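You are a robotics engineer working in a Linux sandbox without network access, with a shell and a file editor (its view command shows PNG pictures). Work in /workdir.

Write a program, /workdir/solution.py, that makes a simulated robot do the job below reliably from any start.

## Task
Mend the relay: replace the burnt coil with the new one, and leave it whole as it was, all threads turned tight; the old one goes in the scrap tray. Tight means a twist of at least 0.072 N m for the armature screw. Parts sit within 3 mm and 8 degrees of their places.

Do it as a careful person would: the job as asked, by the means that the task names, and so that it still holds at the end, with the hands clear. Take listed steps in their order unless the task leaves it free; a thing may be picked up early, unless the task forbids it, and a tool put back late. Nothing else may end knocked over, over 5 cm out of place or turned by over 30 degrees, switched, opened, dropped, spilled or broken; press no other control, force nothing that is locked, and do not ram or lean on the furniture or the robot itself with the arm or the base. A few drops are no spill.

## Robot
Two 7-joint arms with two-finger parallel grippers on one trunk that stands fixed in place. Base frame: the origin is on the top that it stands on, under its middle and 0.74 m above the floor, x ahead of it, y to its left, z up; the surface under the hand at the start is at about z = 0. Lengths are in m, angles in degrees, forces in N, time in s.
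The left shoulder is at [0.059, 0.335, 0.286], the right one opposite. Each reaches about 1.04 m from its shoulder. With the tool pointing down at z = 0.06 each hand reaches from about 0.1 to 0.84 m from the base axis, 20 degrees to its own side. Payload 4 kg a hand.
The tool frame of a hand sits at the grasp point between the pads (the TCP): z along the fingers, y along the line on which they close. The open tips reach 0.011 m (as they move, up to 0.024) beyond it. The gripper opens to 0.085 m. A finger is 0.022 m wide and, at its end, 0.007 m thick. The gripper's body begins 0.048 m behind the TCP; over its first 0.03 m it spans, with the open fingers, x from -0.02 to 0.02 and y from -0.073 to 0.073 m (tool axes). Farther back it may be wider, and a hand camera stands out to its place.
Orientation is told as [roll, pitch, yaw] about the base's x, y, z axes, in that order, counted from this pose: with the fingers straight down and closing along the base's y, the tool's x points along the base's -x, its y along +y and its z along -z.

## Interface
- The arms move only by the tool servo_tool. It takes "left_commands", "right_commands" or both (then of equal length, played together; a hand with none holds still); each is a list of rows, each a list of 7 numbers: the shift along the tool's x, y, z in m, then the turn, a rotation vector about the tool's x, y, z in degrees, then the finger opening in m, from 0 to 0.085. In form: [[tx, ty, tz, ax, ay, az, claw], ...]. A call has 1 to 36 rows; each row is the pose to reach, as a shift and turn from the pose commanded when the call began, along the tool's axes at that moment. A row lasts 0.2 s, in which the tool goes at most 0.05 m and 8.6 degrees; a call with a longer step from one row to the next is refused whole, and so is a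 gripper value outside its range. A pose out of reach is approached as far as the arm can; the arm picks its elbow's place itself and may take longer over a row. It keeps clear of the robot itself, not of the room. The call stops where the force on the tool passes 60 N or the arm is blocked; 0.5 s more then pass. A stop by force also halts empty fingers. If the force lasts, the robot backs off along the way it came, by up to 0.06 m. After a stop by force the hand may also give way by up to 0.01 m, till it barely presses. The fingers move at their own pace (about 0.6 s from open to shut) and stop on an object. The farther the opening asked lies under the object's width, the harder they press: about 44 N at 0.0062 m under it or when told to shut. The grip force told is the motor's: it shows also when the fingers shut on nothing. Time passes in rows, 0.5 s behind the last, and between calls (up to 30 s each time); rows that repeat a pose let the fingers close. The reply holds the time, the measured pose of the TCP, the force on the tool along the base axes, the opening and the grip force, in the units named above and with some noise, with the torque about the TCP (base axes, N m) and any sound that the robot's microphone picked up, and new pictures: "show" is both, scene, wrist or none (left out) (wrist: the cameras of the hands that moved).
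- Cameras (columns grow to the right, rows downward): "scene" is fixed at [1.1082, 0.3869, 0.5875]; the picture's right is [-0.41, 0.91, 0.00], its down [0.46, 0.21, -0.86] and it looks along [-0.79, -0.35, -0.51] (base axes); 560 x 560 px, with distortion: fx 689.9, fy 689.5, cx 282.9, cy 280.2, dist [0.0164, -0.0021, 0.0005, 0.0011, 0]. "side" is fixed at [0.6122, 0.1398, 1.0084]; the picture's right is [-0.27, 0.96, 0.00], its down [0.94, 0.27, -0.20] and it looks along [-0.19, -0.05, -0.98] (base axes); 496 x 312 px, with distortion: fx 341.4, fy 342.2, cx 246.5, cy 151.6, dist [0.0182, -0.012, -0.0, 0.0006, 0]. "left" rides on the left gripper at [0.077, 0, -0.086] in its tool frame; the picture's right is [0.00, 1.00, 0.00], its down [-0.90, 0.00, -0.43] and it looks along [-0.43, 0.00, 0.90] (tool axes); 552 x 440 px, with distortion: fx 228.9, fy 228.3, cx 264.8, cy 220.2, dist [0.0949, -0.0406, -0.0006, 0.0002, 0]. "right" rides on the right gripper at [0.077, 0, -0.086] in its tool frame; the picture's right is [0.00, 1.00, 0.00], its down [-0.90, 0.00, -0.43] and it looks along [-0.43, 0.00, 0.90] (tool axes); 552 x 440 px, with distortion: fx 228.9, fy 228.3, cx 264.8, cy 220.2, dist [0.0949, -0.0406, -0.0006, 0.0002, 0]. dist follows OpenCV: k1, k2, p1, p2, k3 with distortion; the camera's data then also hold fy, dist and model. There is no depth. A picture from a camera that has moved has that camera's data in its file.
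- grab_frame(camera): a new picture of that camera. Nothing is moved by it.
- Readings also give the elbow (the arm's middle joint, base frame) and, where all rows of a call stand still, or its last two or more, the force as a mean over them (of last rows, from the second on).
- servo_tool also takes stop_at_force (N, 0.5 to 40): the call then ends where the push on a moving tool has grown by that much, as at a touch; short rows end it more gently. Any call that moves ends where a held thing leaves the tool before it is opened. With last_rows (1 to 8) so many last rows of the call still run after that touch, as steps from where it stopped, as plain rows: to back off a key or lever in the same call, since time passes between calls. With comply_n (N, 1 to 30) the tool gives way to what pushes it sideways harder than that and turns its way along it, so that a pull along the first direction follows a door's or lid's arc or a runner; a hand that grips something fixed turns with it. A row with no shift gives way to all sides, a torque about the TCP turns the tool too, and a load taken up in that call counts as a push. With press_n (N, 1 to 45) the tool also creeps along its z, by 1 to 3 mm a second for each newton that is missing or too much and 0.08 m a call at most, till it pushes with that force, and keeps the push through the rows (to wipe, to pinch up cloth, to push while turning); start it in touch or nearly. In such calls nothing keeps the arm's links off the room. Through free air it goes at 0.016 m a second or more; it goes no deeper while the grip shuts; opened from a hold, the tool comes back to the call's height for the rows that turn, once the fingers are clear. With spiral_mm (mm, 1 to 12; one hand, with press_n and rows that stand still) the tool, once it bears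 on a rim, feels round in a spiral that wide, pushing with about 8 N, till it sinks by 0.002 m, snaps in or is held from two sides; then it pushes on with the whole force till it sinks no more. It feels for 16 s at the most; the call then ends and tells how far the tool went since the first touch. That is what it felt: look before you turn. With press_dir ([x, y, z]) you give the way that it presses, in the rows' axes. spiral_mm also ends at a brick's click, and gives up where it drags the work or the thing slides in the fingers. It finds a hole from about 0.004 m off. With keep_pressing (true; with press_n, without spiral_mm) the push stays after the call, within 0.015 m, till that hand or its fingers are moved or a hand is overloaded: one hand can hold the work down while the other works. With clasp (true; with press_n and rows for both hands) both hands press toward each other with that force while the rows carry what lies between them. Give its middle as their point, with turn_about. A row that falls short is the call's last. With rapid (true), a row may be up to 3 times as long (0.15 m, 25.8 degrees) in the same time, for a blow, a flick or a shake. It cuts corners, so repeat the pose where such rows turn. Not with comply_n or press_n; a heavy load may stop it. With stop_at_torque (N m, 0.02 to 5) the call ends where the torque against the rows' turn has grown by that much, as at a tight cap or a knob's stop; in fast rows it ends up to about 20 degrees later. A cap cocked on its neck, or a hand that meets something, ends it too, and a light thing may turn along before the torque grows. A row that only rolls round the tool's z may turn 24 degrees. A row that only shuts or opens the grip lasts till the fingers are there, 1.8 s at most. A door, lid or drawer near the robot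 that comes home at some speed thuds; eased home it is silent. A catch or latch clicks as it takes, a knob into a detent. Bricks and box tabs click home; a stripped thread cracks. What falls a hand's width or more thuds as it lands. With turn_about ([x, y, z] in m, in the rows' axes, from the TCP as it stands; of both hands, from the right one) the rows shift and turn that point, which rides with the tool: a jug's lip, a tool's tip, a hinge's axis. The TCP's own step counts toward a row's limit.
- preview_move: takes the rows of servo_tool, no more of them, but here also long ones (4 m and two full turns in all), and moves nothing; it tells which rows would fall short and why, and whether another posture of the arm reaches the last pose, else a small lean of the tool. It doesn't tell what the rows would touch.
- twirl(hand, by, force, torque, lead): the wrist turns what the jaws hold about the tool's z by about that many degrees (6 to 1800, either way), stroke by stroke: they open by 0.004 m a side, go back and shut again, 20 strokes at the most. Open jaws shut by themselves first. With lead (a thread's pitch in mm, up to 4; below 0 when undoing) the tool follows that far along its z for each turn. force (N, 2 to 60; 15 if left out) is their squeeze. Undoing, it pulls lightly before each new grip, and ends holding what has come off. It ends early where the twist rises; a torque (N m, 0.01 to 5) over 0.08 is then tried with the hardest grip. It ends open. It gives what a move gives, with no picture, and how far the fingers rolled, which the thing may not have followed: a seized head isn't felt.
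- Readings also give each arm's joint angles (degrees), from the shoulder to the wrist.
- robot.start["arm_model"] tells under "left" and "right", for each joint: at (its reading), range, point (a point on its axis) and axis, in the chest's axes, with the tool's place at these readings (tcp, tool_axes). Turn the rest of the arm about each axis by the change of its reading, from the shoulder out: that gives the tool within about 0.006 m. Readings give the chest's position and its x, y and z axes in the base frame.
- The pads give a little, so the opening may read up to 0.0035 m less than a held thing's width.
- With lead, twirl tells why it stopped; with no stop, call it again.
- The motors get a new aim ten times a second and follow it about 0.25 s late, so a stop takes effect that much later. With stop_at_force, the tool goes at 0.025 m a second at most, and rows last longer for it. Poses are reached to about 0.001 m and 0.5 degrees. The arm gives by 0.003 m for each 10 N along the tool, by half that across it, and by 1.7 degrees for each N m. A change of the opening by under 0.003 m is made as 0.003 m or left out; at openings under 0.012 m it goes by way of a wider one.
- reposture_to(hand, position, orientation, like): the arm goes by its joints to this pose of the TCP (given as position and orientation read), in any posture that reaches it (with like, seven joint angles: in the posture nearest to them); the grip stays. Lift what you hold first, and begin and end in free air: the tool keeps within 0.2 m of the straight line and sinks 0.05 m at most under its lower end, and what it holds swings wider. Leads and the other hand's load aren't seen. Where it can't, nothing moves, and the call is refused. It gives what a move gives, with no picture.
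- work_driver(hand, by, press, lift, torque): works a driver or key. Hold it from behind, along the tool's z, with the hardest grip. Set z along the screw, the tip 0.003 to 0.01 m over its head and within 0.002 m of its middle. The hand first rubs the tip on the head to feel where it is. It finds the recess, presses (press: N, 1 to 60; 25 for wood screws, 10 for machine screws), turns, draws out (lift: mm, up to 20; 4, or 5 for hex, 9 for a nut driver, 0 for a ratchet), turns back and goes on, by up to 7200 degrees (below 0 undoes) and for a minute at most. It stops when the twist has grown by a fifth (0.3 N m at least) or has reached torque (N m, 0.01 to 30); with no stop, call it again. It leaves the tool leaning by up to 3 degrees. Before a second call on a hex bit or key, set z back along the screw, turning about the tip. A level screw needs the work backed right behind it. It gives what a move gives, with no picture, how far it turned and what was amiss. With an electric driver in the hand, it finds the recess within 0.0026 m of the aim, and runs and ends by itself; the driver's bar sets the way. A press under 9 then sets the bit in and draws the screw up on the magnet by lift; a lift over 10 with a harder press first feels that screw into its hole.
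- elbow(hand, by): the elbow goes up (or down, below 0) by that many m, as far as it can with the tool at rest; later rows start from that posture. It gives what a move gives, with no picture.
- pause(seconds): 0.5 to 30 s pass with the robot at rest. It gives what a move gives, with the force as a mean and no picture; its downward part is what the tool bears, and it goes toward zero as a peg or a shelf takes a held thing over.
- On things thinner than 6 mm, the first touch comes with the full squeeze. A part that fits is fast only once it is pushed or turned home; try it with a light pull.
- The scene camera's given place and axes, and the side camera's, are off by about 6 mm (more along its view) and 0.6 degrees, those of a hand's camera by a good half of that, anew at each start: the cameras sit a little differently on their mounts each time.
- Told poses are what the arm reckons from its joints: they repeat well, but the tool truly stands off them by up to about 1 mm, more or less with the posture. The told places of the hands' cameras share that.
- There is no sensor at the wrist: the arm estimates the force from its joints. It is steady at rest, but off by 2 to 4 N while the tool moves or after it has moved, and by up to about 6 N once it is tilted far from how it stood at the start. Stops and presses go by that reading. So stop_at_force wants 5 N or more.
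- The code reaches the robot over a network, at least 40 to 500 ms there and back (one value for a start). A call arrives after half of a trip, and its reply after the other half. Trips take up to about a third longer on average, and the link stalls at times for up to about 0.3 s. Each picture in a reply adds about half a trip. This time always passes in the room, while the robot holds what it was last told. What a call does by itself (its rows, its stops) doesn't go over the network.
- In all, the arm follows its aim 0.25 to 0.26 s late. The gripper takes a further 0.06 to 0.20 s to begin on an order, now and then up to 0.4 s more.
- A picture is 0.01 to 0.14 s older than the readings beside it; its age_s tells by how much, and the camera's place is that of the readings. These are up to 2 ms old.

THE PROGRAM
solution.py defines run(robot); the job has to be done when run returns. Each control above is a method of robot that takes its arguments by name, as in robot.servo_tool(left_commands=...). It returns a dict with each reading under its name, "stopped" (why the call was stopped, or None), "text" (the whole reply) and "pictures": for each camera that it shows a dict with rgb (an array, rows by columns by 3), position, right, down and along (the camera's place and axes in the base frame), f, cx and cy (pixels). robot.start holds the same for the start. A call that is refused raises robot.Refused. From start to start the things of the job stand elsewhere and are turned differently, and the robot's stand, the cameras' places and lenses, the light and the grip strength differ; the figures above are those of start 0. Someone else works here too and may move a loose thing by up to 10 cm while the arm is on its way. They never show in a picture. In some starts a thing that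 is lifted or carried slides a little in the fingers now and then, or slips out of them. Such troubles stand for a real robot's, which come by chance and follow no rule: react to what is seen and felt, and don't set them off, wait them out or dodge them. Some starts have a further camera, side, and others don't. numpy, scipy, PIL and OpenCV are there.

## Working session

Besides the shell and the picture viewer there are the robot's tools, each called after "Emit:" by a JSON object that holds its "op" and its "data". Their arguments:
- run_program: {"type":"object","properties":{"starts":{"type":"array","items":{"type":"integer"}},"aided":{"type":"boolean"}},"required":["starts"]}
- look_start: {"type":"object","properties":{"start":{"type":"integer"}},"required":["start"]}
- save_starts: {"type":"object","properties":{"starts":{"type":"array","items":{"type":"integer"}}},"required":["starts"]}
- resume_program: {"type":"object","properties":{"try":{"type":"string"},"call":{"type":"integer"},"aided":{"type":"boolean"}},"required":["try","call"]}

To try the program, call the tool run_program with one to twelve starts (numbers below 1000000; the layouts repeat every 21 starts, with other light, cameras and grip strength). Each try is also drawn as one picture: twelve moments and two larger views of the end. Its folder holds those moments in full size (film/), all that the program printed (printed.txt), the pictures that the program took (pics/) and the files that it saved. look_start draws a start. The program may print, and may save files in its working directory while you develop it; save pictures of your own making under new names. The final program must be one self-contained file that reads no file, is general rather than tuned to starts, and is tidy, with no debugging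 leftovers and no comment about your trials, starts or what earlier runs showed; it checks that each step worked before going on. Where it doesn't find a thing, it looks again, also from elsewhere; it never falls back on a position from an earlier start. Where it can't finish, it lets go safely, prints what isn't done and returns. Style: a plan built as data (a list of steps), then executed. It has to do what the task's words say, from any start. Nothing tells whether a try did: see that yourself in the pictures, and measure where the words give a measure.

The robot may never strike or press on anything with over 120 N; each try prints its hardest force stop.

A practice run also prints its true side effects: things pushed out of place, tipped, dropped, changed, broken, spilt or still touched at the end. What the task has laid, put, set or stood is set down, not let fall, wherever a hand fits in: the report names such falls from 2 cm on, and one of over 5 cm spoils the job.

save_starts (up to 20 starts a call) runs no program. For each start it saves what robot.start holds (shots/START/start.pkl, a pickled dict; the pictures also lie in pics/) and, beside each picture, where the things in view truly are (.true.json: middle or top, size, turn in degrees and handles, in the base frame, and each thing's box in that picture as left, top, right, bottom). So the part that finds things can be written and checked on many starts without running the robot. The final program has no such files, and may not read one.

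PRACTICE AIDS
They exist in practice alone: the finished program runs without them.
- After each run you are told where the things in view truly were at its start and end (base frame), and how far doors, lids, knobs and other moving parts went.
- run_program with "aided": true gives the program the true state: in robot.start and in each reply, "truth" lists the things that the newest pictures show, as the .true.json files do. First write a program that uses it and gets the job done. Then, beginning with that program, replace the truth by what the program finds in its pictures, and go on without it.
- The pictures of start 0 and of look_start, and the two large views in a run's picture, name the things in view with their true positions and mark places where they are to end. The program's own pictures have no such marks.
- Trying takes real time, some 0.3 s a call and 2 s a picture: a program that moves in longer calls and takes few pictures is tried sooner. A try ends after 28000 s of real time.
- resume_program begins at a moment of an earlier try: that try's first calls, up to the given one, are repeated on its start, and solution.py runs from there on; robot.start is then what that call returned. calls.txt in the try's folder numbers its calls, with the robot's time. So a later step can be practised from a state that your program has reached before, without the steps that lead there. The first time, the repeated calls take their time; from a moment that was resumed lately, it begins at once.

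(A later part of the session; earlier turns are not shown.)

```bash
cd /workdir && sed -n 1,400p dev/m_job.py
```

```text
# ---------------------------------------------------------------- the job

SCREW_X = -0.025
HEAD = vec(SCREW_X, 0, 0.086)
# The top of the undone screw's head in the armature's frame: standing on its post, and hanging free.
STANDING_HEAD, HANGING_HEAD = vec(-0.033, 0, 0.0115), vec(-0.033, 0, 0.0065)
PLATE_HOLE = vec(-0.033, 0, 0.003)
# How far the head rises at least till the screw is out of its thread.
THREAD = 0.0035
TIP = vec(0, 0, 0.168)
AIMS = 0.001 * np.array([(0, 0), (1, 0), (-1, 0), (0, 1), (0, -1), (0, 0), (2, 0), (-2, 0), (0, 2), (0, -2)])


class Job(Bench):
    """The steps of the repair. Each one can be begun again after a setback."""

    def __init__(self, robot):
        super().__init__(robot)
        self.driver_place = self.tab_trust = self.head_picture = self.tight_head = self.watch_error = None
        self.driver_out = self.screw_out = self.snapped = False
        self.head = HEAD[2]

    def survey(self):
        left = self.left
        self.make_room(left)
        self.overviews = []
        for station in STATIONS:
            left.go(station)
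            self.overviews.append(left.look())
        self.spot_out(self.relay, self.overviews)
        views = self.overviews + self.measure(left)[::4]
        for part in (self.cover, self.armature, self.burnt):
            part.pose, part.state = self.seat(part), 'fitted'
        for part in (self.tray, self.driver, self.coil):
            self.spot_out(part, views)

    def spot_out(self, part, views):
        part.lose()
        if not self.accept(part, *best_of(self.search(part, view, AHEAD, 0.6) for view in views)):
            self.find(part)

    def measure_relay(self):
        self.measure(self.left)
        self.measure(self.right)

    # ------------------------------------------------------------ the parts

    def lift(self, part):
        """Take a part in the left hand and draw it off what it stands on."""
        left = self.left
        self.find(part)
        screwed_on = part is self.armature and part.state == 'fitted'
        self.pick(left, part)
        if not screwed_on:
            left.slide(0.012, 0.002)
            return
        if self.head_picture is None:
            self.head_picture = head_section(left.view, apply(self.seat(part), STANDING_HEAD))
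        gripped = left.pose
        stopped = left.slide(0.012, 0.001, stop_at_force=8)['stopped']
        if not stopped:
            self.review_hold(left)
        if stopped or apply(inv(self.relay.pose) @ left.pose @ left.held, (-0.033, 0, 0))[2] < 0.08:
            left.advance(gripped)
            self.release(left, 'fitted', self.seat(part))
            raise Unscrew('the screw still holds the armature')

    def set_aside(self, name):
        part = self.parts[name]
        for _ in range(4):
            if part.state == 'parked' and (part is self.cover or not self.fallen(part)):
                return
            self.lift(part)
            self.set_down(self.left)
        raise Retry(f'the {name} does not stand')

    def ready_coil(self):
        """Stand the new coil on the table, and turn its frame so that its tabs are on the y sides."""
        left, coil = self.left, self.coil
        if coil.state == 'fitted' or coil.state == 'parked' and not self.fallen(coil) and self.tab_trust is not None:
            return
        self.tab_trust = None
        self.set_aside(coil.name)
        contrast, first = {}, 225 + wrap(heading(coil.pose) - 225, 90)
        for yaw in (first, first + 90):
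            view = self.look_close([left.aimed(apply(coil.pose, (0, 0, 0.015)), 0.17, facing(0, -pitch, yaw + back))
                                    for pitch in (40, 25) for back in (0, 180)])
            if self.follow(coil, view) > 0.01 or coil.state != 'parked':
                raise Retry('the new coil has been moved')
            side = 90 * round(heading(inv(coil.pose) @ left.pose) / 90)
            contrast[side % 180] = tab_contrast(view, coil.pose @ turn(z=side)) + 0.03
        left.back_off(0.04)
        self.tab_trust = min(abs(math.log(contrast[90] / contrast[0])), 2)
        if contrast[0] > contrast[90]:
            coil.pose = coil.pose @ turn(z=90)

    def in_tray(self, part):
        point = apply(inv(self.tray.pose), part.centre)
        return (abs(point) < (0.055, 0.04, 0.04)).all()

    def scrap_coil(self):
        left, burnt, tray = self.left, self.burnt, self.tray
        self.find(tray)
        self.find(burnt)
        if self.in_tray(burnt):
            return
        if burnt.state != 'fitted':
            self.set_aside(burnt.name)
        self.lift(burnt)

        def place():
            square = flat(*tray.pose[:3, 3], wrap(heading(tray.pose), 180)) @ shift(0.015, 0, 0.004)
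            return self.facing_left_arm(square)

        via = [down((self.relay.pose[0, 3] - 0.09, self.relay.pose[1, 3], 0.1), 180)]
        for _ in range(3):
            self.carry(left, *via, shift(z=0.04) @ place() @ inv(left.held))
            via = []
            if self.follow(tray, left.look()) < 0.008:
                break
        if abs(self.bring(left, place())) > 0.009:
            tray.lose()
            raise Retry('the burnt coil did not reach the floor of the tray')
        self.follow(burnt, self.release(left, 'parked', place()))
        if not self.in_tray(burnt):
            raise Retry('the burnt coil is not in the tray')

    def facing_left_arm(self, place):
        """The place of a held part that is the same both ways round, the way that has the camera on the far side."""
        return place if (place @ inv(self.left.held))[0, 0] > 0 else place @ turn(z=180)

    def too_high(self, place):
        return (self.left.pose @ self.left.held - place)[2, 3]

    def seen_too_high(self, place):
        """How far above its place the held part shows, whether or not it has slid in the fingers."""
        part, view = self.left.part, self.left.look()
        starts = ranked(part, view, [shift(z=rise) @ place for rise in (0, 0.003, 0.006)], 0.003)
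        _, pose = best_of(refine(part, view, start, (0.002, 0.002, 0.003, 0, 0, 0)) for _, start in starts)
        return (pose - place)[2, 3]

    def confirm_seated(self, part, place):
        self.follow(part, self.release(self.left, 'fitted', place))
        miss = inv(place) @ part.pose
        if part.state != 'fitted' or norm(miss[:2, 3]) > 0.0027 or abs(heading(miss)) > 6:
            part.state = 'loose'
            raise Retry(f'the {part.name} does not sit in its place')

    def fit_coil(self):
        left, coil = self.left, self.coil
        self.find(coil)
        if coil.state == 'fitted':
            return
        self.ready_coil()
        self.lift(coil)
        seat = self.facing_left_arm(self.seat(coil))
        if self.bring(left, seat) > 0.003:
            left.press(8, spiral_mm=4)
        left.press(12)
        if self.too_high(seat) > 0.0025 and self.seen_too_high(seat) > 0.004:
            self.tab_trust -= 1.5
            if self.tab_trust < 0:
                self.tab_trust, left.held = 1, left.held @ turn(z=90)
            raise Retry('the new coil does not go into its socket')
        self.confirm_seated(coil, seat)

    def lay_screw(self):
        """Find the fallen screw from close by, and tip it over if it stands on its head."""
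        left, screw = self.left, self.screw
        if screw.pose is None:
            screw.pose = self.relay.pose @ shift(y=0.1)
        for _ in range(5):
            self.find(screw)
            left.opening = WIDE
            screw.lose()
            view = self.look_close([left.aimed(screw.centre, 0.16, left.leaning(screw.centre, roll=roll))
                                    for roll in (0, 90, -90, 180)])
            if self.accept(screw, *self.search(screw, view, screw.centre, 0.1)):
                if self.bother(left, screw, self.grips)[1] and norm((screw.centre - self.cover.centre)[:2]) < 0.07:
                    self.lift(self.cover)
                    self.set_down(left)
                if screw.pose[2, 2] > -0.9:
                    return
                self.lift(screw)
                tilted = turn(y=-50) @ down((0, 0, 0), 180) @ left.held
                place = self.spot(left, frame((0, 0, 0.005) - apply(tilted, (0, 0, screw.high[2]))) @ tilted, [])
                self.carry(left, place @ inv(left.held))
                left.move(place @ inv(left.held), rest=1)
                left.let_go()
                left.back_off(0.05)
            screw.lose()
        raise Retry('the screw does not lie on its side')

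    def replace_screw(self):
        """Stand the fallen screw in the hole of the fitted armature, with the hand nearly level."""
        left, screw = self.left, self.screw
        self.lay_screw()
        self.lift(screw)
        if abs(left.held[1, 2]) > 0.5:
            raise Retry('the screw has to be taken by its head')
        place = self.seat(self.armature) @ frame(STANDING_HEAD) @ shift(z=-screw.high[2])
        goals = [place @ turn(z=yaw) @ inv(left.held) for yaw in (-90, -70, -110)]
        goal = goals[self.best(left, goals, left.width, screw)]
        left.go(shift(z=0.025) @ goal)
        if left.lower(goal) > 0.002:
            left.press(6, spiral_mm=3, press_dir=(-left.pose[2, :3]).tolist())
        if self.too_high(place) > 0.0025:
            left.slide(0.015, 0.002)
            self.armature.lose()
            raise Retry('the screw does not go into the armature')
        left.room = left.width + 0.006
        left.let_go()
        screw.lose()
        self.screw_out = False
        left.slide(0.03, 0.002)

    def tip_armature(self):
        """Tip the armature low over the table: a toppled screw slides off, one that hangs in its hole stays."""
        left, screw = self.left, self.screw
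        self.lift(self.armature)
        tilts = [shift(z=0.012) @ turn(y=-angle) @ shift(0.041) for angle in (0, 30, 60, 30, 0)]
        place = self.spot(left, tilts[2], []) @ inv(tilts[2])
        goals = [place @ tilt @ inv(left.held) for tilt in tilts]
        self.carry(left, goals[0])
        left.move(*goals[:3], rest=5)
        left.move(*goals[3:])
        screw.pose, screw.state = place, 'loose'
        self.set_down(left)

    def seen_head(self, view, near):
        """Where the upright screw's head shows on the level of a point near it, or None."""
        if self.head_picture is None:
            return None
        score, head = head_from_above(view, near, self.head_picture)
        return head if score > 0.5 + 20 * norm(head - near) else None

    def head_off(self, hole):
        """How far sideways from the hole in its post the screw of the held armature shows, or None."""
        view, near = self.left.look(), apply(self.armature.pose, HANGING_HEAD)
        head = None if self.screw_out else self.seen_head(view, vec(*near[:2], max(near[2], hole[2])))
        return None if head is None else (head - hole) * (1, 1, 0)

    def post_hole(self, seat):
        """Where the screw's head is to stand, by the hole in its post as that shows past the held armature."""
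        left, mouth = self.left, apply(seat, STANDING_HEAD * (1, 1, 0))
        view = left.look(seat @ shift(0.011, 0, 0.016) @ inv(left.held), step=0.004)
        score, hole = hole_from_above(view, mouth, 0.004)
        return (hole if score > 0.8 and norm(hole - mouth) < 0.0015 else mouth) + STANDING_HEAD * (0, 0, 1)

    def lead_screw_in(self, goal, hole):
        """Bring the screw, which hangs loose in the held armature, into the hole in its post; tells whether it went."""
        left = self.left

        def aim():
            for tolerance in np.geomspace(0.00016, 0.0008, 20):
                off = self.head_off(hole)
                if off is None:
                    off, tolerance = (apply(self.armature.pose, HANGING_HEAD) - hole) * (1, 1, 0), 0.0005
                error = vec(0, 0, goal[2, 3] + 0.0093 - left.pose[2, 3]) - off
                if norm(error[:2]) < tolerance and abs(error[2]) < 0.001:
                    break
                left.hop(0.8 * error)

        def sinks_to(height):
            left.slide(goal[2, 3] + height - left.pose[2, 3], 0.0005)
            off = self.head_off(hole)
            return off is None or norm(off) < 0.0015

        left.move(shift(z=0.016) @ goal, shift(z=0.0093) @ goal, step=0.003, rest=1)
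        for _ in range(4):
            aim()
            if all(sinks_to(height) for height in (0.006, 0.0047)):
                return True
            left.slide(goal[2, 3] + 0.0093 - left.pose[2, 3], 0.001)
        return False

    def sink_round_screw(self, goal):
        """Lower the armature onto its posts. If the screw is wedged in it, it is left to slip into place by itself."""
        left = self.left
        over = at_height(goal, left.pose[2, 3])
        if norm((over - left.pose)[:3, 3]) > 0.0035:
            left.press(10)
            return True
        left.move(over, step=0.0005)
        left.settle(over)
        return left.touch_down(goal[2, 3]) < 0.003

    def fit_armature(self):
        self.find(self.armature)
        if self.armature.state != 'fitted':
            self.lay_armature_on()
        if self.screw_out:
            self.replace_screw()

    def check_hole(self):
        view, pose = self.left.view, self.armature.pose
        empty = hole_from_above(view, apply(pose, PLATE_HOLE), 0.0055)[0] > 0.8
        self.screw_out = bool(empty and self.seen_head(view, apply(pose, STANDING_HEAD)) is None)

    def lay_armature_on(self):
        left, armature = self.left, self.armature
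        self.set_aside(armature.name)
        self.pick(left, armature)
        self.check_hole()
        left.slide(0.012, 0.002)
        if left.held[0, 0] > 0:
            raise Retry('the armature has to be taken from its other end')
        seat = self.seat(armature)
        if self.screw_out:
            lies, off = self.bring(left, seat) < 0.003, None
        else:
            goal, hole = self.hover(left, seat), self.post_hole(seat)
            lies = self.lead_screw_in(goal, hole) and self.sink_round_screw(goal)
            off = self.head_off(hole)
        if not lies or off is not None and norm(off) > 0.002:
            left.slide(0.012, 0.001)
            raise Retry('the armature does not lie on its posts with the screw standing in its hole')
        self.confirm_seated(armature, seat)
        self.check_hole()

    def snap(self, forces):
        self.snapped = any('heard: snap' in self.left.press(force)['text'] for force in forces)

    def fit_cover(self):
        left, cover = self.left, self.cover
        if self.snapped:
            return
        self.lift(cover)
        if left.held[2, 2] > -0.95:
            raise Retry('the cover has to be stood up first')
        seat = self.facing_left_arm(self.seat(cover))
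        if self.bring(left, seat) > 0.004:
            left.press(8, spiral_mm=5)
        if self.too_high(seat) > 0.008:
            raise Retry('the cover does not go over the relay')
        self.snap((15, 23, 30))
        if not self.snapped and self.too_high(seat) > 0.004:
            raise Retry('the cover does not go onto the base')
        self.release(left, 'fitted', seat)
        if not self.snapped:
            self.push_cover_home()

    def push_cover_home(self):
        """Press on the cover's top with the shut fingers."""
        left = self.left
        touch = self.seat(self.cover) @ down((0, 0, self.cover.high[2] + SHUT_TIPS), 180)
        left.opening = 0
        left.move(shift(z=0.03) @ touch, rest=4)
        left.advance(shift(z=-0.003) @ touch)
        self.snap((20, 35, 45))
        high = (left.pose - touch)[2, 3]
        left.slide(0.04, 0.01)
        if not self.snapped and high > 0.001:
            raise Retry('the cover does not snap on')

    # ------------------------------------------------------------ the driver

    @property
    def wielding(self):
        """Whether the left hand holds the driver from behind."""
        return self.left.part is self.driver and self.left.held[2, 2] > 0.75

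    @property
    def meeting(self):
        """The right hand's pose while the hands pass the driver."""
        return frame((0.35, self.relay.pose[1, 3] + 0.15, 0.15), rot(0, 0, 8) @ rot(45, 0, 0) @ facing(0, 0, 90))

    def hand_over(self, giver, taker, goal, held):
        taker.move(goal @ shift(z=-0.06), rest=1)
        arrived = taker.advance(goal)
        if arrived:
            taker.settle(goal)
        giver.check_hold()
        if not (arrived and taker.close(HANDLE_WIDTH)):
            raise Retry(f'the {taker.side} hand did not get hold of the driver')
        taker.take(self.driver, held)
        giver.let_go()

    def fetch_driver(self):
        """The right hand picks the driver up across its handle and passes it to the left one."""
        left, right, driver = self.left, self.right, self.driver
        self.find(driver)
        goals, opening, _ = self.grips(right, driver)
        propped = norm(lean_of(driver.pose @ inv(driver.rests[0]))) > 6 or driver.centre[2] > self.top + 0.022
        if self.driver_out and (propped or self.best(right, goals, opening, driver, APPROACH) > 0):
            self.return_driver()
        lying = driver.pose @ inv(driver.rests[0])
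        driver.pose, driver.state = flat(*lying[:2, 3], self.top, heading(lying)) @ driver.rests[0], 'parked'
        self.pick(right, driver)
        if self.driver_place is None:
            self.driver_place = right.pose @ right.held
        self.driver_out = True
        right.slide(0.01, 0.002)
        right.rise(0.15)
        right.travel(self.meeting)
        right.settle(self.meeting)
        self.review_hold(right)
        take = right.pose @ right.held @ inv(driver_in_hand(TIP))
```

```bash
cd /workdir && sed -n '400,$p' dev/m_job.py; cat dev/m_parts.py; cat dev/m_view.py
```

```text
        take = right.pose @ right.held @ inv(driver_in_hand(TIP))
        left.opening = 0.05
        left.travel(take @ shift(z=-0.1))
        self.hand_over(right, left, take, driver_in_hand(TIP))
        right.back_off(0.12)

    def over_screw(self, height, roll=150, aim=(0, 0)):
        """The left hand's pose that has the driver's tip at this height above the table."""
        return self.relay.pose @ down((SCREW_X + aim[0], aim[1], height), roll) @ frame(-self.left.held[:3, 3])

    @property
    def lookout(self):
        """The right hand's pose from which its camera sees the screw and the driver's tip from the side."""
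        return self.relay.pose @ flat(SCREW_X, 0, 0.15, 202) @ shift(0.07) @ turn(y=30) @ down((0, 0, 0), 180)

    @property
    def watching(self):
        return self.wielding and norm((self.right.pose - self.lookout)[:3, 3]) < 0.02

    def watch_screw(self):
        right = self.right
        if not self.watching:
            right.opening = WIDE
            right.rise(0.15)
            right.travel(self.lookout @ shift(z=-0.11))
            right.move(self.lookout)

    def peek(self):
        """The right camera's view from there, set right by where it first showed the screw's head."""
        view, near = self.right.look(), apply(self.relay.pose, HEAD)
        if self.watch_error is None:
            score, head = head_from_side(view, near)
            if score < 0.7:
                raise Retry('the head of the screw does not show')
            self.watch_error = (head - near) * (1, 1, 0)
            self.head = self.tight_head = head[2] - self.top
        view.tool = frame(-self.watch_error) @ view.tool
        return view

    def screw_stands(self, view):
        """Whether the screw's head shows upright over its hole; if so its height is noted.

        An empty hole looks like a head that is right down, so the head must not have sunk all at once.
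        """
        near = apply(self.relay.pose, HEAD)
        score, head = head_from_side(view, near)
        height = head[2] - self.top
        stands = score > 0.7 and norm((head - near)[:2]) < 0.002 and height > self.head - 0.003
        if stands:
            self.head = height
        return stands

    def gauge_tip(self, sense):
        """Hold the driver over the screw and measure with the right camera where its tip is in the left hand."""
        left = self.left
        self.watch_screw()
        if norm((left.pose - self.over_screw(0.13))[:2, 3]) > 0.05:
            left.move(shift(z=0.05) @ left.pose)
            left.travel(self.over_screw(0.135, 112))
        left.rise(self.over_screw(0.125)[2, 3])
        for height, rolls in ((0.125, (112,)), (0.112, (150 - 85 * sense, 150, 150 + 85 * sense))):
            sightings = []
            for roll in rolls:
                left.move(self.over_screw(height, roll), rest=2)
                sightings.append((self.peek(), left.pose))
            score, tip = locate_tip(sightings, left.held[:3, 3])
            if score > 0.24:
                left.held = driver_in_hand(tip)
        if score < 0.24 or norm(tip[:2]) > 0.01:
            self.return_driver()
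            raise Retry('the driver does not sit straight in the fingers')

    def return_driver(self):
        """Lay the driver back where it was taken from, out of whichever hand, or from where it has fallen."""
        left, right, driver = self.left, self.right, self.driver
        if not self.driver_out:
            return
        if self.wielding:
            lying = inv(DRIVER_GRIP) @ driver.rests[0]
            offer = self.meeting @ lying @ inv(driver_in_hand(TIP))
            left.rise(self.over_screw(0.13)[2, 3])
            left.travel(shift(z=0.05) @ offer)
            slid = TIP - left.held[:3, 3]
            closer = min(slid[2], 0.008)
            left.move(offer @ shift(0.28 * slid[0], 0.28 * slid[1], closer), rest=1)
            right.opening = WIDE
            right.back_off(0.11)
            right.travel(self.meeting @ shift(z=-0.12))
            self.hand_over(left, right, self.meeting, shift(x=closer - slid[2]) @ lying)
            left.move(left.pose @ shift(z=-0.1), step=0.03)
        elif right.part is None:
            self.find(driver)
            driver.state = 'loose'
            if self.bother(right, driver, self.grips)[0]:
                self.lift(driver)
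                self.set_down(left)
            self.pick(right, driver)
        self.make_room(right)
        if right.pose[2, 3] > 0.1:
            right.travel(at_height(self.driver_place @ inv(right.held), 0.15))
        self.bring(right, self.driver_place)
        self.follow(driver, self.release(right, 'parked', self.driver_place))
        if norm(driver.centre - apply(self.driver_place, driver.middle)) > 0.025:
            raise Retry('the driver does not lie in its place')
        self.driver_out = False

    def stroke(self, sense, force):
        """Press the tip into the screw and turn it half way round; tells whether it has come up tight."""
        left, tip = self.left, self.left.held[:3, 3]
        wrist, hover = left.read('joint angles')[6], left.pose[2, 3]

        def twist(degrees, rows, torque):
            steps = [STILL] * 6 + [turn(z=sense * degrees * (i + 1) / rows) for i in range(rows)]
            stop = {'stop_at_torque': torque} if sense > 0 else {}
            return 'torque' in (left.send(steps, press_n=force, turn_about=tip.tolist(), **stop)['stopped'] or '')

        nearly_down = sense > 0 and self.head < self.tight_head + 0.0008
        tight = twist(90 if nearly_down else 179.9, 22, 0.3) and twist(24, 12, 0.25)
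        left.slide(hover - left.pose[2, 3], 0.003)
        back = np.clip(left.arm.sense * (wrist - left.read('joint angles')[6]), -179.9, 179.9)
        left.send([turn(z=back * min(i + 1, 9) / 9) for i in range(10)])
        return tight

    def strokes(self, sense):
        """Work the screw under the right camera's eye, for as long as it stands in its hole.

        Gives, stroke by stroke, the rises of its head and whether it is tight.
        """
        left, rises, stalls, misses, doubts, tight, known = self.left, [], 0, 0, 0, False, None
        for _ in range(90):
            if known is None:
                self.gauge_tip(sense)
            goal = self.over_screw(self.head + 0.007, 150 + 90 * sense, AIMS[stalls % len(AIMS)])
            left.move(goal, step=0.01, rest=1)
            left.settle(goal, left.held[:3, 3])
            view = self.peek()
            off = tip_off(view, left.pose, left.held[:3, 3])
            expected, slack = (0, vec(0.0018, 0.003) + 0.001 * doubts) if known is None else (known, (0.0009, 0.003))
            if (abs(off - expected) > slack).any():
                doubts, known = doubts + (known is None), None
                continue
            if known is None:
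                doubts, known = 0, off
            if not self.screw_stands(view):
                known, misses = None, misses + 1
                if misses > 2:
                    return
                continue
            rises.append(self.head - self.tight_head)
            yield rises, tight
            if len(rises) > 5 and sense * (rises[-6] - rises[-1]) < 0.0005:
                rises, stalls = rises[-1:], stalls + 1
                if sense > 0 and rises[-1] > 0.8 * THREAD and stalls > 2:
                    raise Unscrew('the screw does not find its thread')
            tight = self.stroke(sense, min(6 + 2 * stalls, 12))
        raise Retry('the screw does not follow the driver')

    def undo_screw(self):
        if not self.wielding:
            self.find(self.armature)
            if self.armature.state != 'fitted':
                return
            self.fetch_driver()
        for rises, _ in self.strokes(-1):
            if len(rises) > 3 and rises[-1] > THREAD and rises[-1] - rises[-4] < 0.0004:
                self.head_picture = None
                return

    def tighten_screw(self):
        if not self.wielding:
            self.find(self.armature)
            if self.armature.state != 'fitted' or self.screw_out:
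                self.return_driver()
                self.fit_armature()
            self.fetch_driver()
        was_tight = False
        for rises, tight in self.strokes(1):
            if tight and was_tight:
                if rises[-1] > 0.0012:
                    raise Unscrew('the screw binds before it is down')
                return
            was_tight = tight
        self.return_driver()
        self.tip_armature()
        raise Retry('the screw does not stand in its hole')

    # ------------------------------------------------------------ setbacks and the end

    def recover(self):
        """Draw the empty hands back, and put down what the hands hold but for a driver that is at work."""
        for hand in (self.right, self.left):
            if hand.part is None and hand.pose[2, 3] < 0.22 and not self.watching:
                if hand.opening == 0:
                    hand.let_go()
                hand.back_off(0.12)
        if self.driver.state == 'lost' and self.armature.state == 'fitted' and self.head > 0.087:
            self.armature.lose()
        if self.right.part:
            self.return_driver()
        if self.left.part and not self.wielding:
            self.set_down(self.left)

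    def clear_hands(self):
        self.make_room(self.left)
        self.make_room(self.right)

    def give_up(self):
        """Put down whatever the hands hold and raise them."""
        def lay_down(hand):
            if hand.part:
                hand.advance(at_height(hand.pose, self.top + 0.025))
                hand.let_go()
            hand.rise(SAFE_HEIGHT)

        for action in (self.recover, self.return_driver, lambda: lay_down(self.left), lambda: lay_down(self.right)):
            try:
                action()
            except Exception as trouble:
                print(f'letting go: {trouble}')


PLAN = [
    ('look the table over', Job.survey),
    ('take the cover off', Job.set_aside, 'cover'),
    ('measure the open relay', Job.measure_relay),
    ('undo the armature screw', Job.undo_screw),
    ('put the screwdriver back', Job.return_driver),
    ('stand the new coil ready', Job.ready_coil),
    ('take the armature off', Job.set_aside, 'armature'),
    ('put the burnt coil in the scrap tray', Job.scrap_coil),
    ('fit the new coil', Job.fit_coil),
    ('put the armature on', Job.fit_armature),
    ('tighten the armature screw', Job.tighten_screw),
    ('put the screwdriver back again', Job.return_driver),
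    ('snap the cover on', Job.fit_cover),
    ('take the hands clear', Job.clear_hands),
]
MOST_SETBACKS = 20


def run(robot):
    job, setbacks = Job(robot), [0] * len(PLAN)
    index, troubled = 0, False
    while index < len(PLAN):
        text, action, *arguments = PLAN[index]
        try:
            if troubled:
                job.recover()
            action(job, *arguments)
            index, troubled = index + 1, False
        except Exception as trouble:
            print(f'{text}: {trouble}')
            setbacks[index] += 1
            if isinstance(trouble, Stuck) or setbacks[index] > MOST_SETBACKS:
                job.give_up()
                print('Not done:', '; '.join(step[0] for step in PLAN[index:]))
                return
            if isinstance(trouble, Unscrew):
                index = [step[1] for step in PLAN].index(Job.undo_screw)
            troubled = True
    print('The relay is mended.')


# ---------------------------------------------------------------- the parts (mm)

NO_RIMS = (False, False)
PADS = [box for s in (-1, 1) for box in (Box((9.8, 9.8), sorted((s * 44.65, s * 50)), (-28.4, 8.5)),
                                         Box((-9.6, -9.6), (s * 42, s * 42), (-28.4, 8.5)),
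                                         Box((-9.6, 9.8), (s * 42, s * 42), (8.5, 8.5)))]
BASE = [Box((-80, 80), (-55.1, 55.1), (6.8, 6.8), 'pale'), Box((-47, 47), (-31.2, 31.2), (6.8, 25.7), 'dark'),
        Box((-40.3, 40.3), (-24.5, 24.5), (25.7, 30.7))]
TOP = [Box((-33.9, 37), (-11.1, 11.1), (80, 80)), Box((-4.6, 20.4), (-11, 11), (80, 90), 'red')]
INSIDE = [Round(17, (32, 74), at=(6, 0)), Box((-35, -15), (-13, 13), (30, 77)), Box((30, 37), (-10, 10), (30, 76))]
BLADE = [Round((3, 1.2), (-6, 0), 'dark', rims=(False, True)), Round(3, (-15.4, -6), 'dark', rims=NO_RIMS),
         Round(2.8, (-101, -15.4), rims=(False, True))]
HANDLE = [Round((13.3, 11), (-106, -101.5), 'red', rims=(False, True)),
          Round((12.7, 13.3), (-127, -106), 'red', rims=(True, False)),
          Round((16.5, 12.7), (-160, -127), 'dark', rims=NO_RIMS),
          Round(16.5, (-187.7, -160), 'dark', rims=(True, False)),
          Round((13, 16.5), (-202, -187.7), 'red', rims=(True, False))]
ARMATURE = [Box((-41, 29), (-11.1, 11.1), (2.9, 2.9), 'pale'), Box((-12.6, 12), (-11.2, 11.2), (2.9, 12.6), 'red'),
            Box((12, 28.9), (4.75, 9.25), (3, 3)), Box((12, 28.9), (-9.25, -4.75), (3, 3)),
            Underside((-41, 29), (-11.1, 11.1), (0, 0), 'steel'), Underside((-34, -32), (-1, 1), (0, 0), 'dark')]
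SCREW = [Round(2, (0, 9), rims=(True, False)), Round(3.9, (9, 11.8)), Round((3.9, 2.6), (11.8, 13), rims=NO_RIMS)]
STRIP = [Box((-41, 29), (-11, 11), (0, 2))]
COVER = [Box((-43.7, 43.7), (-27.5, 27.5), (0, 70.5), 'clear')]
TABS = [Box((-14, 14), (-14, 14), (0, 7))]
TRAY = [box for s in (-1, 1) for box in (Box((-65.5, 65.5), sorted((s * 46, s * 50.8)), (0, 29.2), 'red'),
                                         Box(sorted((s * 60.7, s * 65.5)), (-50.8, 50.8), (0, 29.2), 'red'))]

SEATS = {'cover': shift(z=0.025), 'armature': shift(0.008, 0, 0.077),
         'burnt coil': shift(0.006, 0, 0.032), 'new coil': shift(0.006, 0, 0.032)}


def coil_shape(colour):
    return [Box((-17.8, 17.8), (-17.8, 17.8), (7.8, 12.3), 'dark'), Round(16.2, (14, 40.2), colour),
            Round(17.8, (40.2, 41.8), 'dark'), Round(4.6, (7.78, 41.82))]


def make_parts():
    def coil(name, colour):
        return Part(name, coil_shape(colour), TABS, (colour, (0, 0, 26), 26), 90, twin=shift(z=0.054) @ turn(x=180),
                    rests=(STILL, shift(z=0.0178) @ turn(y=90), shift(z=0.0418) @ turn(y=180)))

    parts = [Part('relay', BASE + TOP, INSIDE, ('red', (8, 0, 88), 28)),
             Part('cover', COVER, period=180, faint=0.15, sure=0.5,
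                  rests=(STILL, shift(z=0.0437) @ turn(y=90), shift(z=0.0275) @ turn(x=90))),
             Part('armature', ARMATURE, STRIP, ('red', (0, 0, 9), 24), sure=0.55, twin=flat(-0.012, 0, 0, 180),
                  rests=(STILL, shift(z=0.0112) @ turn(x=90), shift(z=0.0112) @ turn(x=-90),
                         shift(z=0.0126) @ turn(x=180))),
             Part('screw', SCREW, (), ('steel', (0, 0, 8), 8), sure=0.65,
                  rests=(shift(z=0.0015) @ turn(y=74), shift(z=0.013) @ turn(y=180))),
             coil('burnt coil', 'brown'),
             coil('new coil', 'yellow'),
             Part('driver', BLADE + HANDLE, (), ('red', (0, 0, -114), 26),
                  rests=(shift(z=0.0115) @ turn(y=93.3) @ shift(z=0.102),)),
             Part('tray', TRAY, (), ('red', (0, 0, 15), 115), 180)]
    return {part.name: part for part in parts}


# ---------------------------------------------------------------- pictures

class View:
    """A picture of a hand's camera."""

    def __init__(self, picture, hand):
        self.hand, self.tool, self.fingers = hand, hand.pose, fingers(hand.width)
        self.rgb = picture['rgb'].astype(np.float32)
        self.soft = np.sqrt(self.rgb + 4)
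        self.size = vec(*self.rgb.shape[1::-1])
        self.focal = vec(picture['f'], picture.get('fy', picture['f']))
        self.middle = vec(picture['cx'], picture['cy'])
        self.distortion = vec(*picture.get('dist', [0] * 5))

    @property
    def pose(self):
        return self.tool @ self.hand.mount

    def pixels(self, points):
        """Where points given in the camera's axes show."""
        depth = np.maximum(points[..., 2], 1e-3)
        x, y = points[..., 0] / depth, points[..., 1] / depth
        r = np.minimum(x * x + y * y, 2.5)
        k1, k2, p1, p2, k3 = self.distortion
        gain = 1 + r * (k1 + r * (k2 + r * k3))
        return np.stack([x * gain + 2 * p1 * x * y + p2 * (r + 2 * x * x),
                         y * gain + p1 * (r + 2 * y * y) + 2 * p2 * x * y], -1) * self.focal + self.middle

    def project(self, points):
        return self.pixels(apply(inv(self.pose), points))

    def rays(self, pixels):
        matrix = np.array([[self.focal[0], 0, self.middle[0]], [0, self.focal[1], self.middle[1]], [0, 0, 1]])
        q = cv2.undistortPoints(np.array(pixels, float).reshape(-1, 1, 2), matrix, self.distortion)[:, 0]
        return np.c_[q, np.ones(len(q))]

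    def on_level(self, pixels, height):
        """Where the rays of these pixels meet a level plane."""
        rays = self.rays(pixels) @ self.pose[:3, :3].T
        return self.pose[:3, 3] + rays * (height - self.pose[2, 3]) / np.minimum(rays[:, 2:], -1e-3)

    def sees(self, points):
        """Which of these points are in the picture and not behind the fingers."""
        uv = self.project(points)
        inside = ((uv > 5) & (uv < self.size - 5)).all(1)
        return inside & ~hidden(self.fingers, apply(inv(self.tool), points), self.hand.mount[:3, 3])

    def visible(self, solids, pose, points, others):
        shown = self.sees(apply(pose, points))
        for blockers, place in [(solids, pose), *others]:
            to_local = inv(place)
            shown &= ~hidden(blockers, apply(to_local @ pose, points), apply(to_local, self.pose[:3, 3]))
        return shown

    def outline(self, solids, pose, spacing, others=()):
        """Visible edge points of a shape, so many pixels apart, and the edges' normals in the picture."""
        eye = apply(inv(pose), self.pose[:3, 3])
        parts = [s.edges(eye, spacing * max(norm(eye), 0.1) / self.focal[0]) for s in solids]
        points, ways = (np.vstack([part[i] for part in parts]) for i in (0, 1))
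        along = self.project(apply(pose, points + 1e-3 * ways)) - self.project(apply(pose, points))
        length = np.linalg.norm(along, axis=1)
        keep = length > 0.3e-3 * self.focal[0] / max(norm(eye), 0.2)
        if others is not None:
            keep &= self.visible(solids, pose, points, others)
        return points[keep], along[keep, ::-1] * (1, -1) / length[keep, None]

    def nearest_edges(self, pixels, normals, reach):
        """Offset along each normal to the likeliest edge, and that edge's strength."""
        steps = np.arange(-reach - 1.5, reach + 1.51, 0.5)
        across = normals[:, None, None] * steps[:, None, None]
        along = (normals[:, ::-1] * (1, -1))[:, None, None] * vec(-1.5, 0, 1.5)[:, None]
        profile = sample(self.soft, pixels[:, None, None] + across + along, cv2.INTER_CUBIC).mean(2)
        slope = np.linalg.norm(profile[:, 3:] - profile[:, :-3], axis=2)
        steps = (steps[3:] + steps[:-3]) / 2
        peaks = slope[:, 1:-1] * ((slope[:, 1:-1] >= slope[:, :-2]) & (slope[:, 1:-1] > slope[:, 2:]))
        best = np.argmax(np.sqrt(peaks) * np.exp(-0.25 * (steps[1:-1] / (0.6 * reach)) ** 2), 1)
        rows = np.arange(len(best))
        a, b, c = (slope[rows, best + i] for i in range(3))
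        between = np.clip(0.25 * (a - c) / np.minimum(a - 2 * b + c, -1e-6), -0.5, 0.5)
        return steps[best + 1] + between, peaks[rows, best]

    def room(self):
        """1 where the picture shows the room, 0 on the fingers and along the border."""
        columns, rows = (np.arange(2, n, 4) for n in self.size)
        pixels = np.stack(np.meshgrid(columns, rows), -1).reshape(-1, 2)
        free = self.sees(apply(self.pose, self.rays(pixels))).reshape(len(rows), -1)
        return cv2.resize(free.astype(np.float32), self.rgb.shape[1::-1])

    def tones(self):
        """For each pixel: red against green, green against blue, and brightness against the picture's usual."""
        r, g, b = cv2.split(cv2.GaussianBlur(self.rgb, None, 0.7) + 2)
        return (r - g) / (r + g), (g - b) / (g + b), (r + g + b) / np.median((r + g + b)[self.room > 0.5])

    def tints(self):
        """For each colour, how well each pixel has it, from 0 to 1."""
        warm, golden, light = self.tones
        grey = ramp(warm, -0.1, -0.05) * ramp(warm, 0.16, 0.1) * ramp(golden, 0.3, 0.2)
        maps = {'red': ramp(warm, 0.13, 0.21) * ramp(golden, 0.3, 0.2),
                'yellow': ramp(golden, 0.17, 0.3) * ramp(warm, -0.05, 0.02) * ramp(warm, 0.26, 0.19),
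                'brown': ramp(warm, 0.06, 0.11) * ramp(warm, 0.32, 0.26) * ramp(light, 1.3, 0.9),
                'dark': np.maximum(grey * ramp(light, 1.3, 0.9), ramp(light, 0.5, 0.35)),
                'pale': grey * ramp(light, 1.0, 1.3),
                'green': cv2.erode(ramp(warm, -0.005, -0.03) * self.room, np.ones((13, 13))),
                'steel': grey * ramp(warm, -0.035, -0.01),
                'white': grey * ramp(light, 1.4, 1.6)}
        return {colour: tint * self.room for colour, tint in maps.items()}

    def slopes(self):
        """For each of eight directions, how strong an edge runs across it near each pixel."""
        soft = cv2.GaussianBlur(self.soft, None, 0.8)
        dx, dy = (cv2.Sobel(soft, -1, i, 1 - i, scale=0.2) for i in (1, 0))
        maps = [np.linalg.norm(dx * math.cos(a) + dy * math.sin(a), axis=2) for a in np.arange(8) * np.pi / 8]
        maps = [np.maximum(maps[i] - 1.5 * maps[i - 4], 0) * self.room for i in range(8)]
        return np.array([cv2.GaussianBlur(cv2.dilate(m, np.ones((3, 3))), None, 0.7) for m in maps])

    def lines(self):
        """The same for edges that are faint but long and straight, with the picture's grain taken off."""
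        x, y = np.meshgrid(*[np.arange(-9, 10)] * 2)
        maps = []
        for a in np.arange(8) * np.pi / 8:
            across, along = x * math.cos(a) + y * math.sin(a), y * math.cos(a) - x * math.sin(a)
            kernel = across * np.exp(-0.5 * (across / 1.1) ** 2 - 0.5 * (along / 4) ** 2)
            maps.append(np.linalg.norm(cv2.filter2D(self.soft, -1, 2 * kernel / abs(kernel).sum()), axis=2))
        maps = np.array([cv2.dilate(m, np.ones((3, 3))) for m in maps])
        return np.maximum(maps - 1.2 * np.median(maps[:, self.tints['green'] > 0.5]) - 0.5 * np.roll(maps, 4, 0), 0)

    def clutter(self, points):
        """The share of these points that shows something other than bare table."""
        cells = self.cells(points, np.zeros((1, 3)))
        return np.maximum(ramp(self.slopes.max(0)[cells], 0.5, 1.0), self.tints['white'][cells]).mean()

    def blobs(self, colour):
        """Middle and area of each patch of a colour."""
        _, _, stats, middles = cv2.connectedComponentsWithStats((self.tints[colour] > 0.5).astype(np.uint8))
        return [(m, area) for m, area in zip(middles[1:], stats[1:, cv2.CC_STAT_AREA]) if area > 8]

    def cells(self, points, shifts):
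        uv = np.clip(self.project(points + shifts[:, None]), 0, self.size - 1).round().astype(int)
        return uv[..., 1], uv[..., 0]

    def silhouette(self, part, pose, shifts):
        """How well the part's silhouette stands out from the green table, for each of the shifts."""
        eye, size = self.pose[:3, 3], norm(part.high - part.low)
        way = apply(pose, part.middle) - eye
        across = np.linalg.svd([way])[2][1:]
        points = eye + way + grid(0.6 * size, 0.04 * size, across)
        covered = hidden(part.solids, apply(inv(pose), points + 0.2 * (points - eye)), apply(inv(pose), eye))
        model, seen = covered - covered.mean(), self.tones[0][self.cells(points, shifts)]
        seen = seen - seen.mean(1, keepdims=True)
        return seen @ model / (norm(model) * np.sqrt((seen * seen + 1e-4).sum(1)))

    def likeness(self, part, pose, shifts=np.zeros((1, 3)), others=()):
        """How much the picture looks like the part at this pose, from 0 to 1, for each of the shifts."""
        if part.tiny:
            return self.silhouette(part, pose, shifts)
        others = [(part.unseen, pose), *others]
        points, normals = self.outline(part.solids, pose, 5, others)
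        direction = np.round(np.arctan2(normals[:, 1], normals[:, 0]) * 8 / np.pi).astype(int) % 8
        cells = self.cells(apply(pose, points), shifts)
        strength = np.tanh((self.lines if part.clear else self.slopes)[(direction, *cells)] / part.faint)
        if part.clear:
            weights = 1 + (apply(pose, points)[:, 2] > apply(pose, part.points)[:, 2].max() - 0.002)
            counted = weights * self.tints['green'][cells]
            return (counted * strength).sum(1) / (0.5 * counted.sum(1) + 0.5 * weights.sum() + 12)
        pixels = self.project(apply(pose, points))
        weights = 1 / np.exp(-((pixels - pixels[:, None]) ** 2).sum(2) / 8).sum(1)
        tints, shares = [], []
        for colour, skin in part.paint.items():
            shown = skin[self.visible(part.solids, pose, skin, others)]
            if len(shown) > 3:
                tints.append(self.tints[colour][self.cells(apply(pose, shown), shifts)].mean(1))
                shares.append(min(len(shown) / len(skin), 0.14) ** 2)
        return strength @ weights / (weights.sum() + 6) * (0.2 + 0.8 * np.average(tints, 0, shares) if tints else 1)


def ramp(x, zero, one):
    return np.clip((x - zero) / (one - zero), 0, 1)


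def sample(image, pixels, method=cv2.INTER_LINEAR):
    rows = pixels.astype(np.float32).reshape(len(pixels), -1, 2)
    found = cv2.remap(image, rows, None, method, borderMode=cv2.BORDER_REPLICATE)
    return found.reshape(*pixels.shape[:-1], -1)


def nudge(x):
    return frame(x[:3], rot(*x[3:6]))


def fit_edges(sightings, freedom, reaches=(4, 3, 2, 1.5, 1.5), faint=1.0):
    """Parameters, a priori zero within freedom, that put shapes' edges on those in the pictures.

    A sighting is (view, solids, place, others): place(x) gives the shape's pose for the
    parameters x, and others are the (solids, pose) that may stand in front of it.
    """
    freedom = vec(*freedom)
    x, free = 0 * freedom, np.flatnonzero(freedom)
    for reach in reaches:
        rows = [np.zeros((0, len(free) + 2))]
        for view, solids, place, others in sightings:
            points, normals = view.outline(solids, place(x), 4, others)
            if len(points):
                pixels = view.project(apply(place(x), points))
                moved = [view.project(apply(place(x + 1e-3 * freedom * (np.arange(len(x)) == i)), points))
                         for i in free]
                slopes = ((np.array(moved) - pixels) * normals).sum(2) * 1e3
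                rows.append(np.column_stack([*view.nearest_edges(pixels, normals, reach), *slopes]))
        rows = np.vstack(rows)
        offset, strength, J = rows[:, 0], rows[:, 1], rows[:, 2:]
        step = np.zeros(len(free))
        for _ in range(6):
            weight = np.minimum(strength / faint, 1) / (1 + ((offset - J @ step) / (0.3 * reach)) ** 2) ** 2
            step = np.linalg.solve(J.T @ (weight[:, None] * J) + np.eye(len(free)),
                                   J.T @ (weight * offset) - x[free] / freedom[free])
        x[free] += step * freedom[free]
    return x
```

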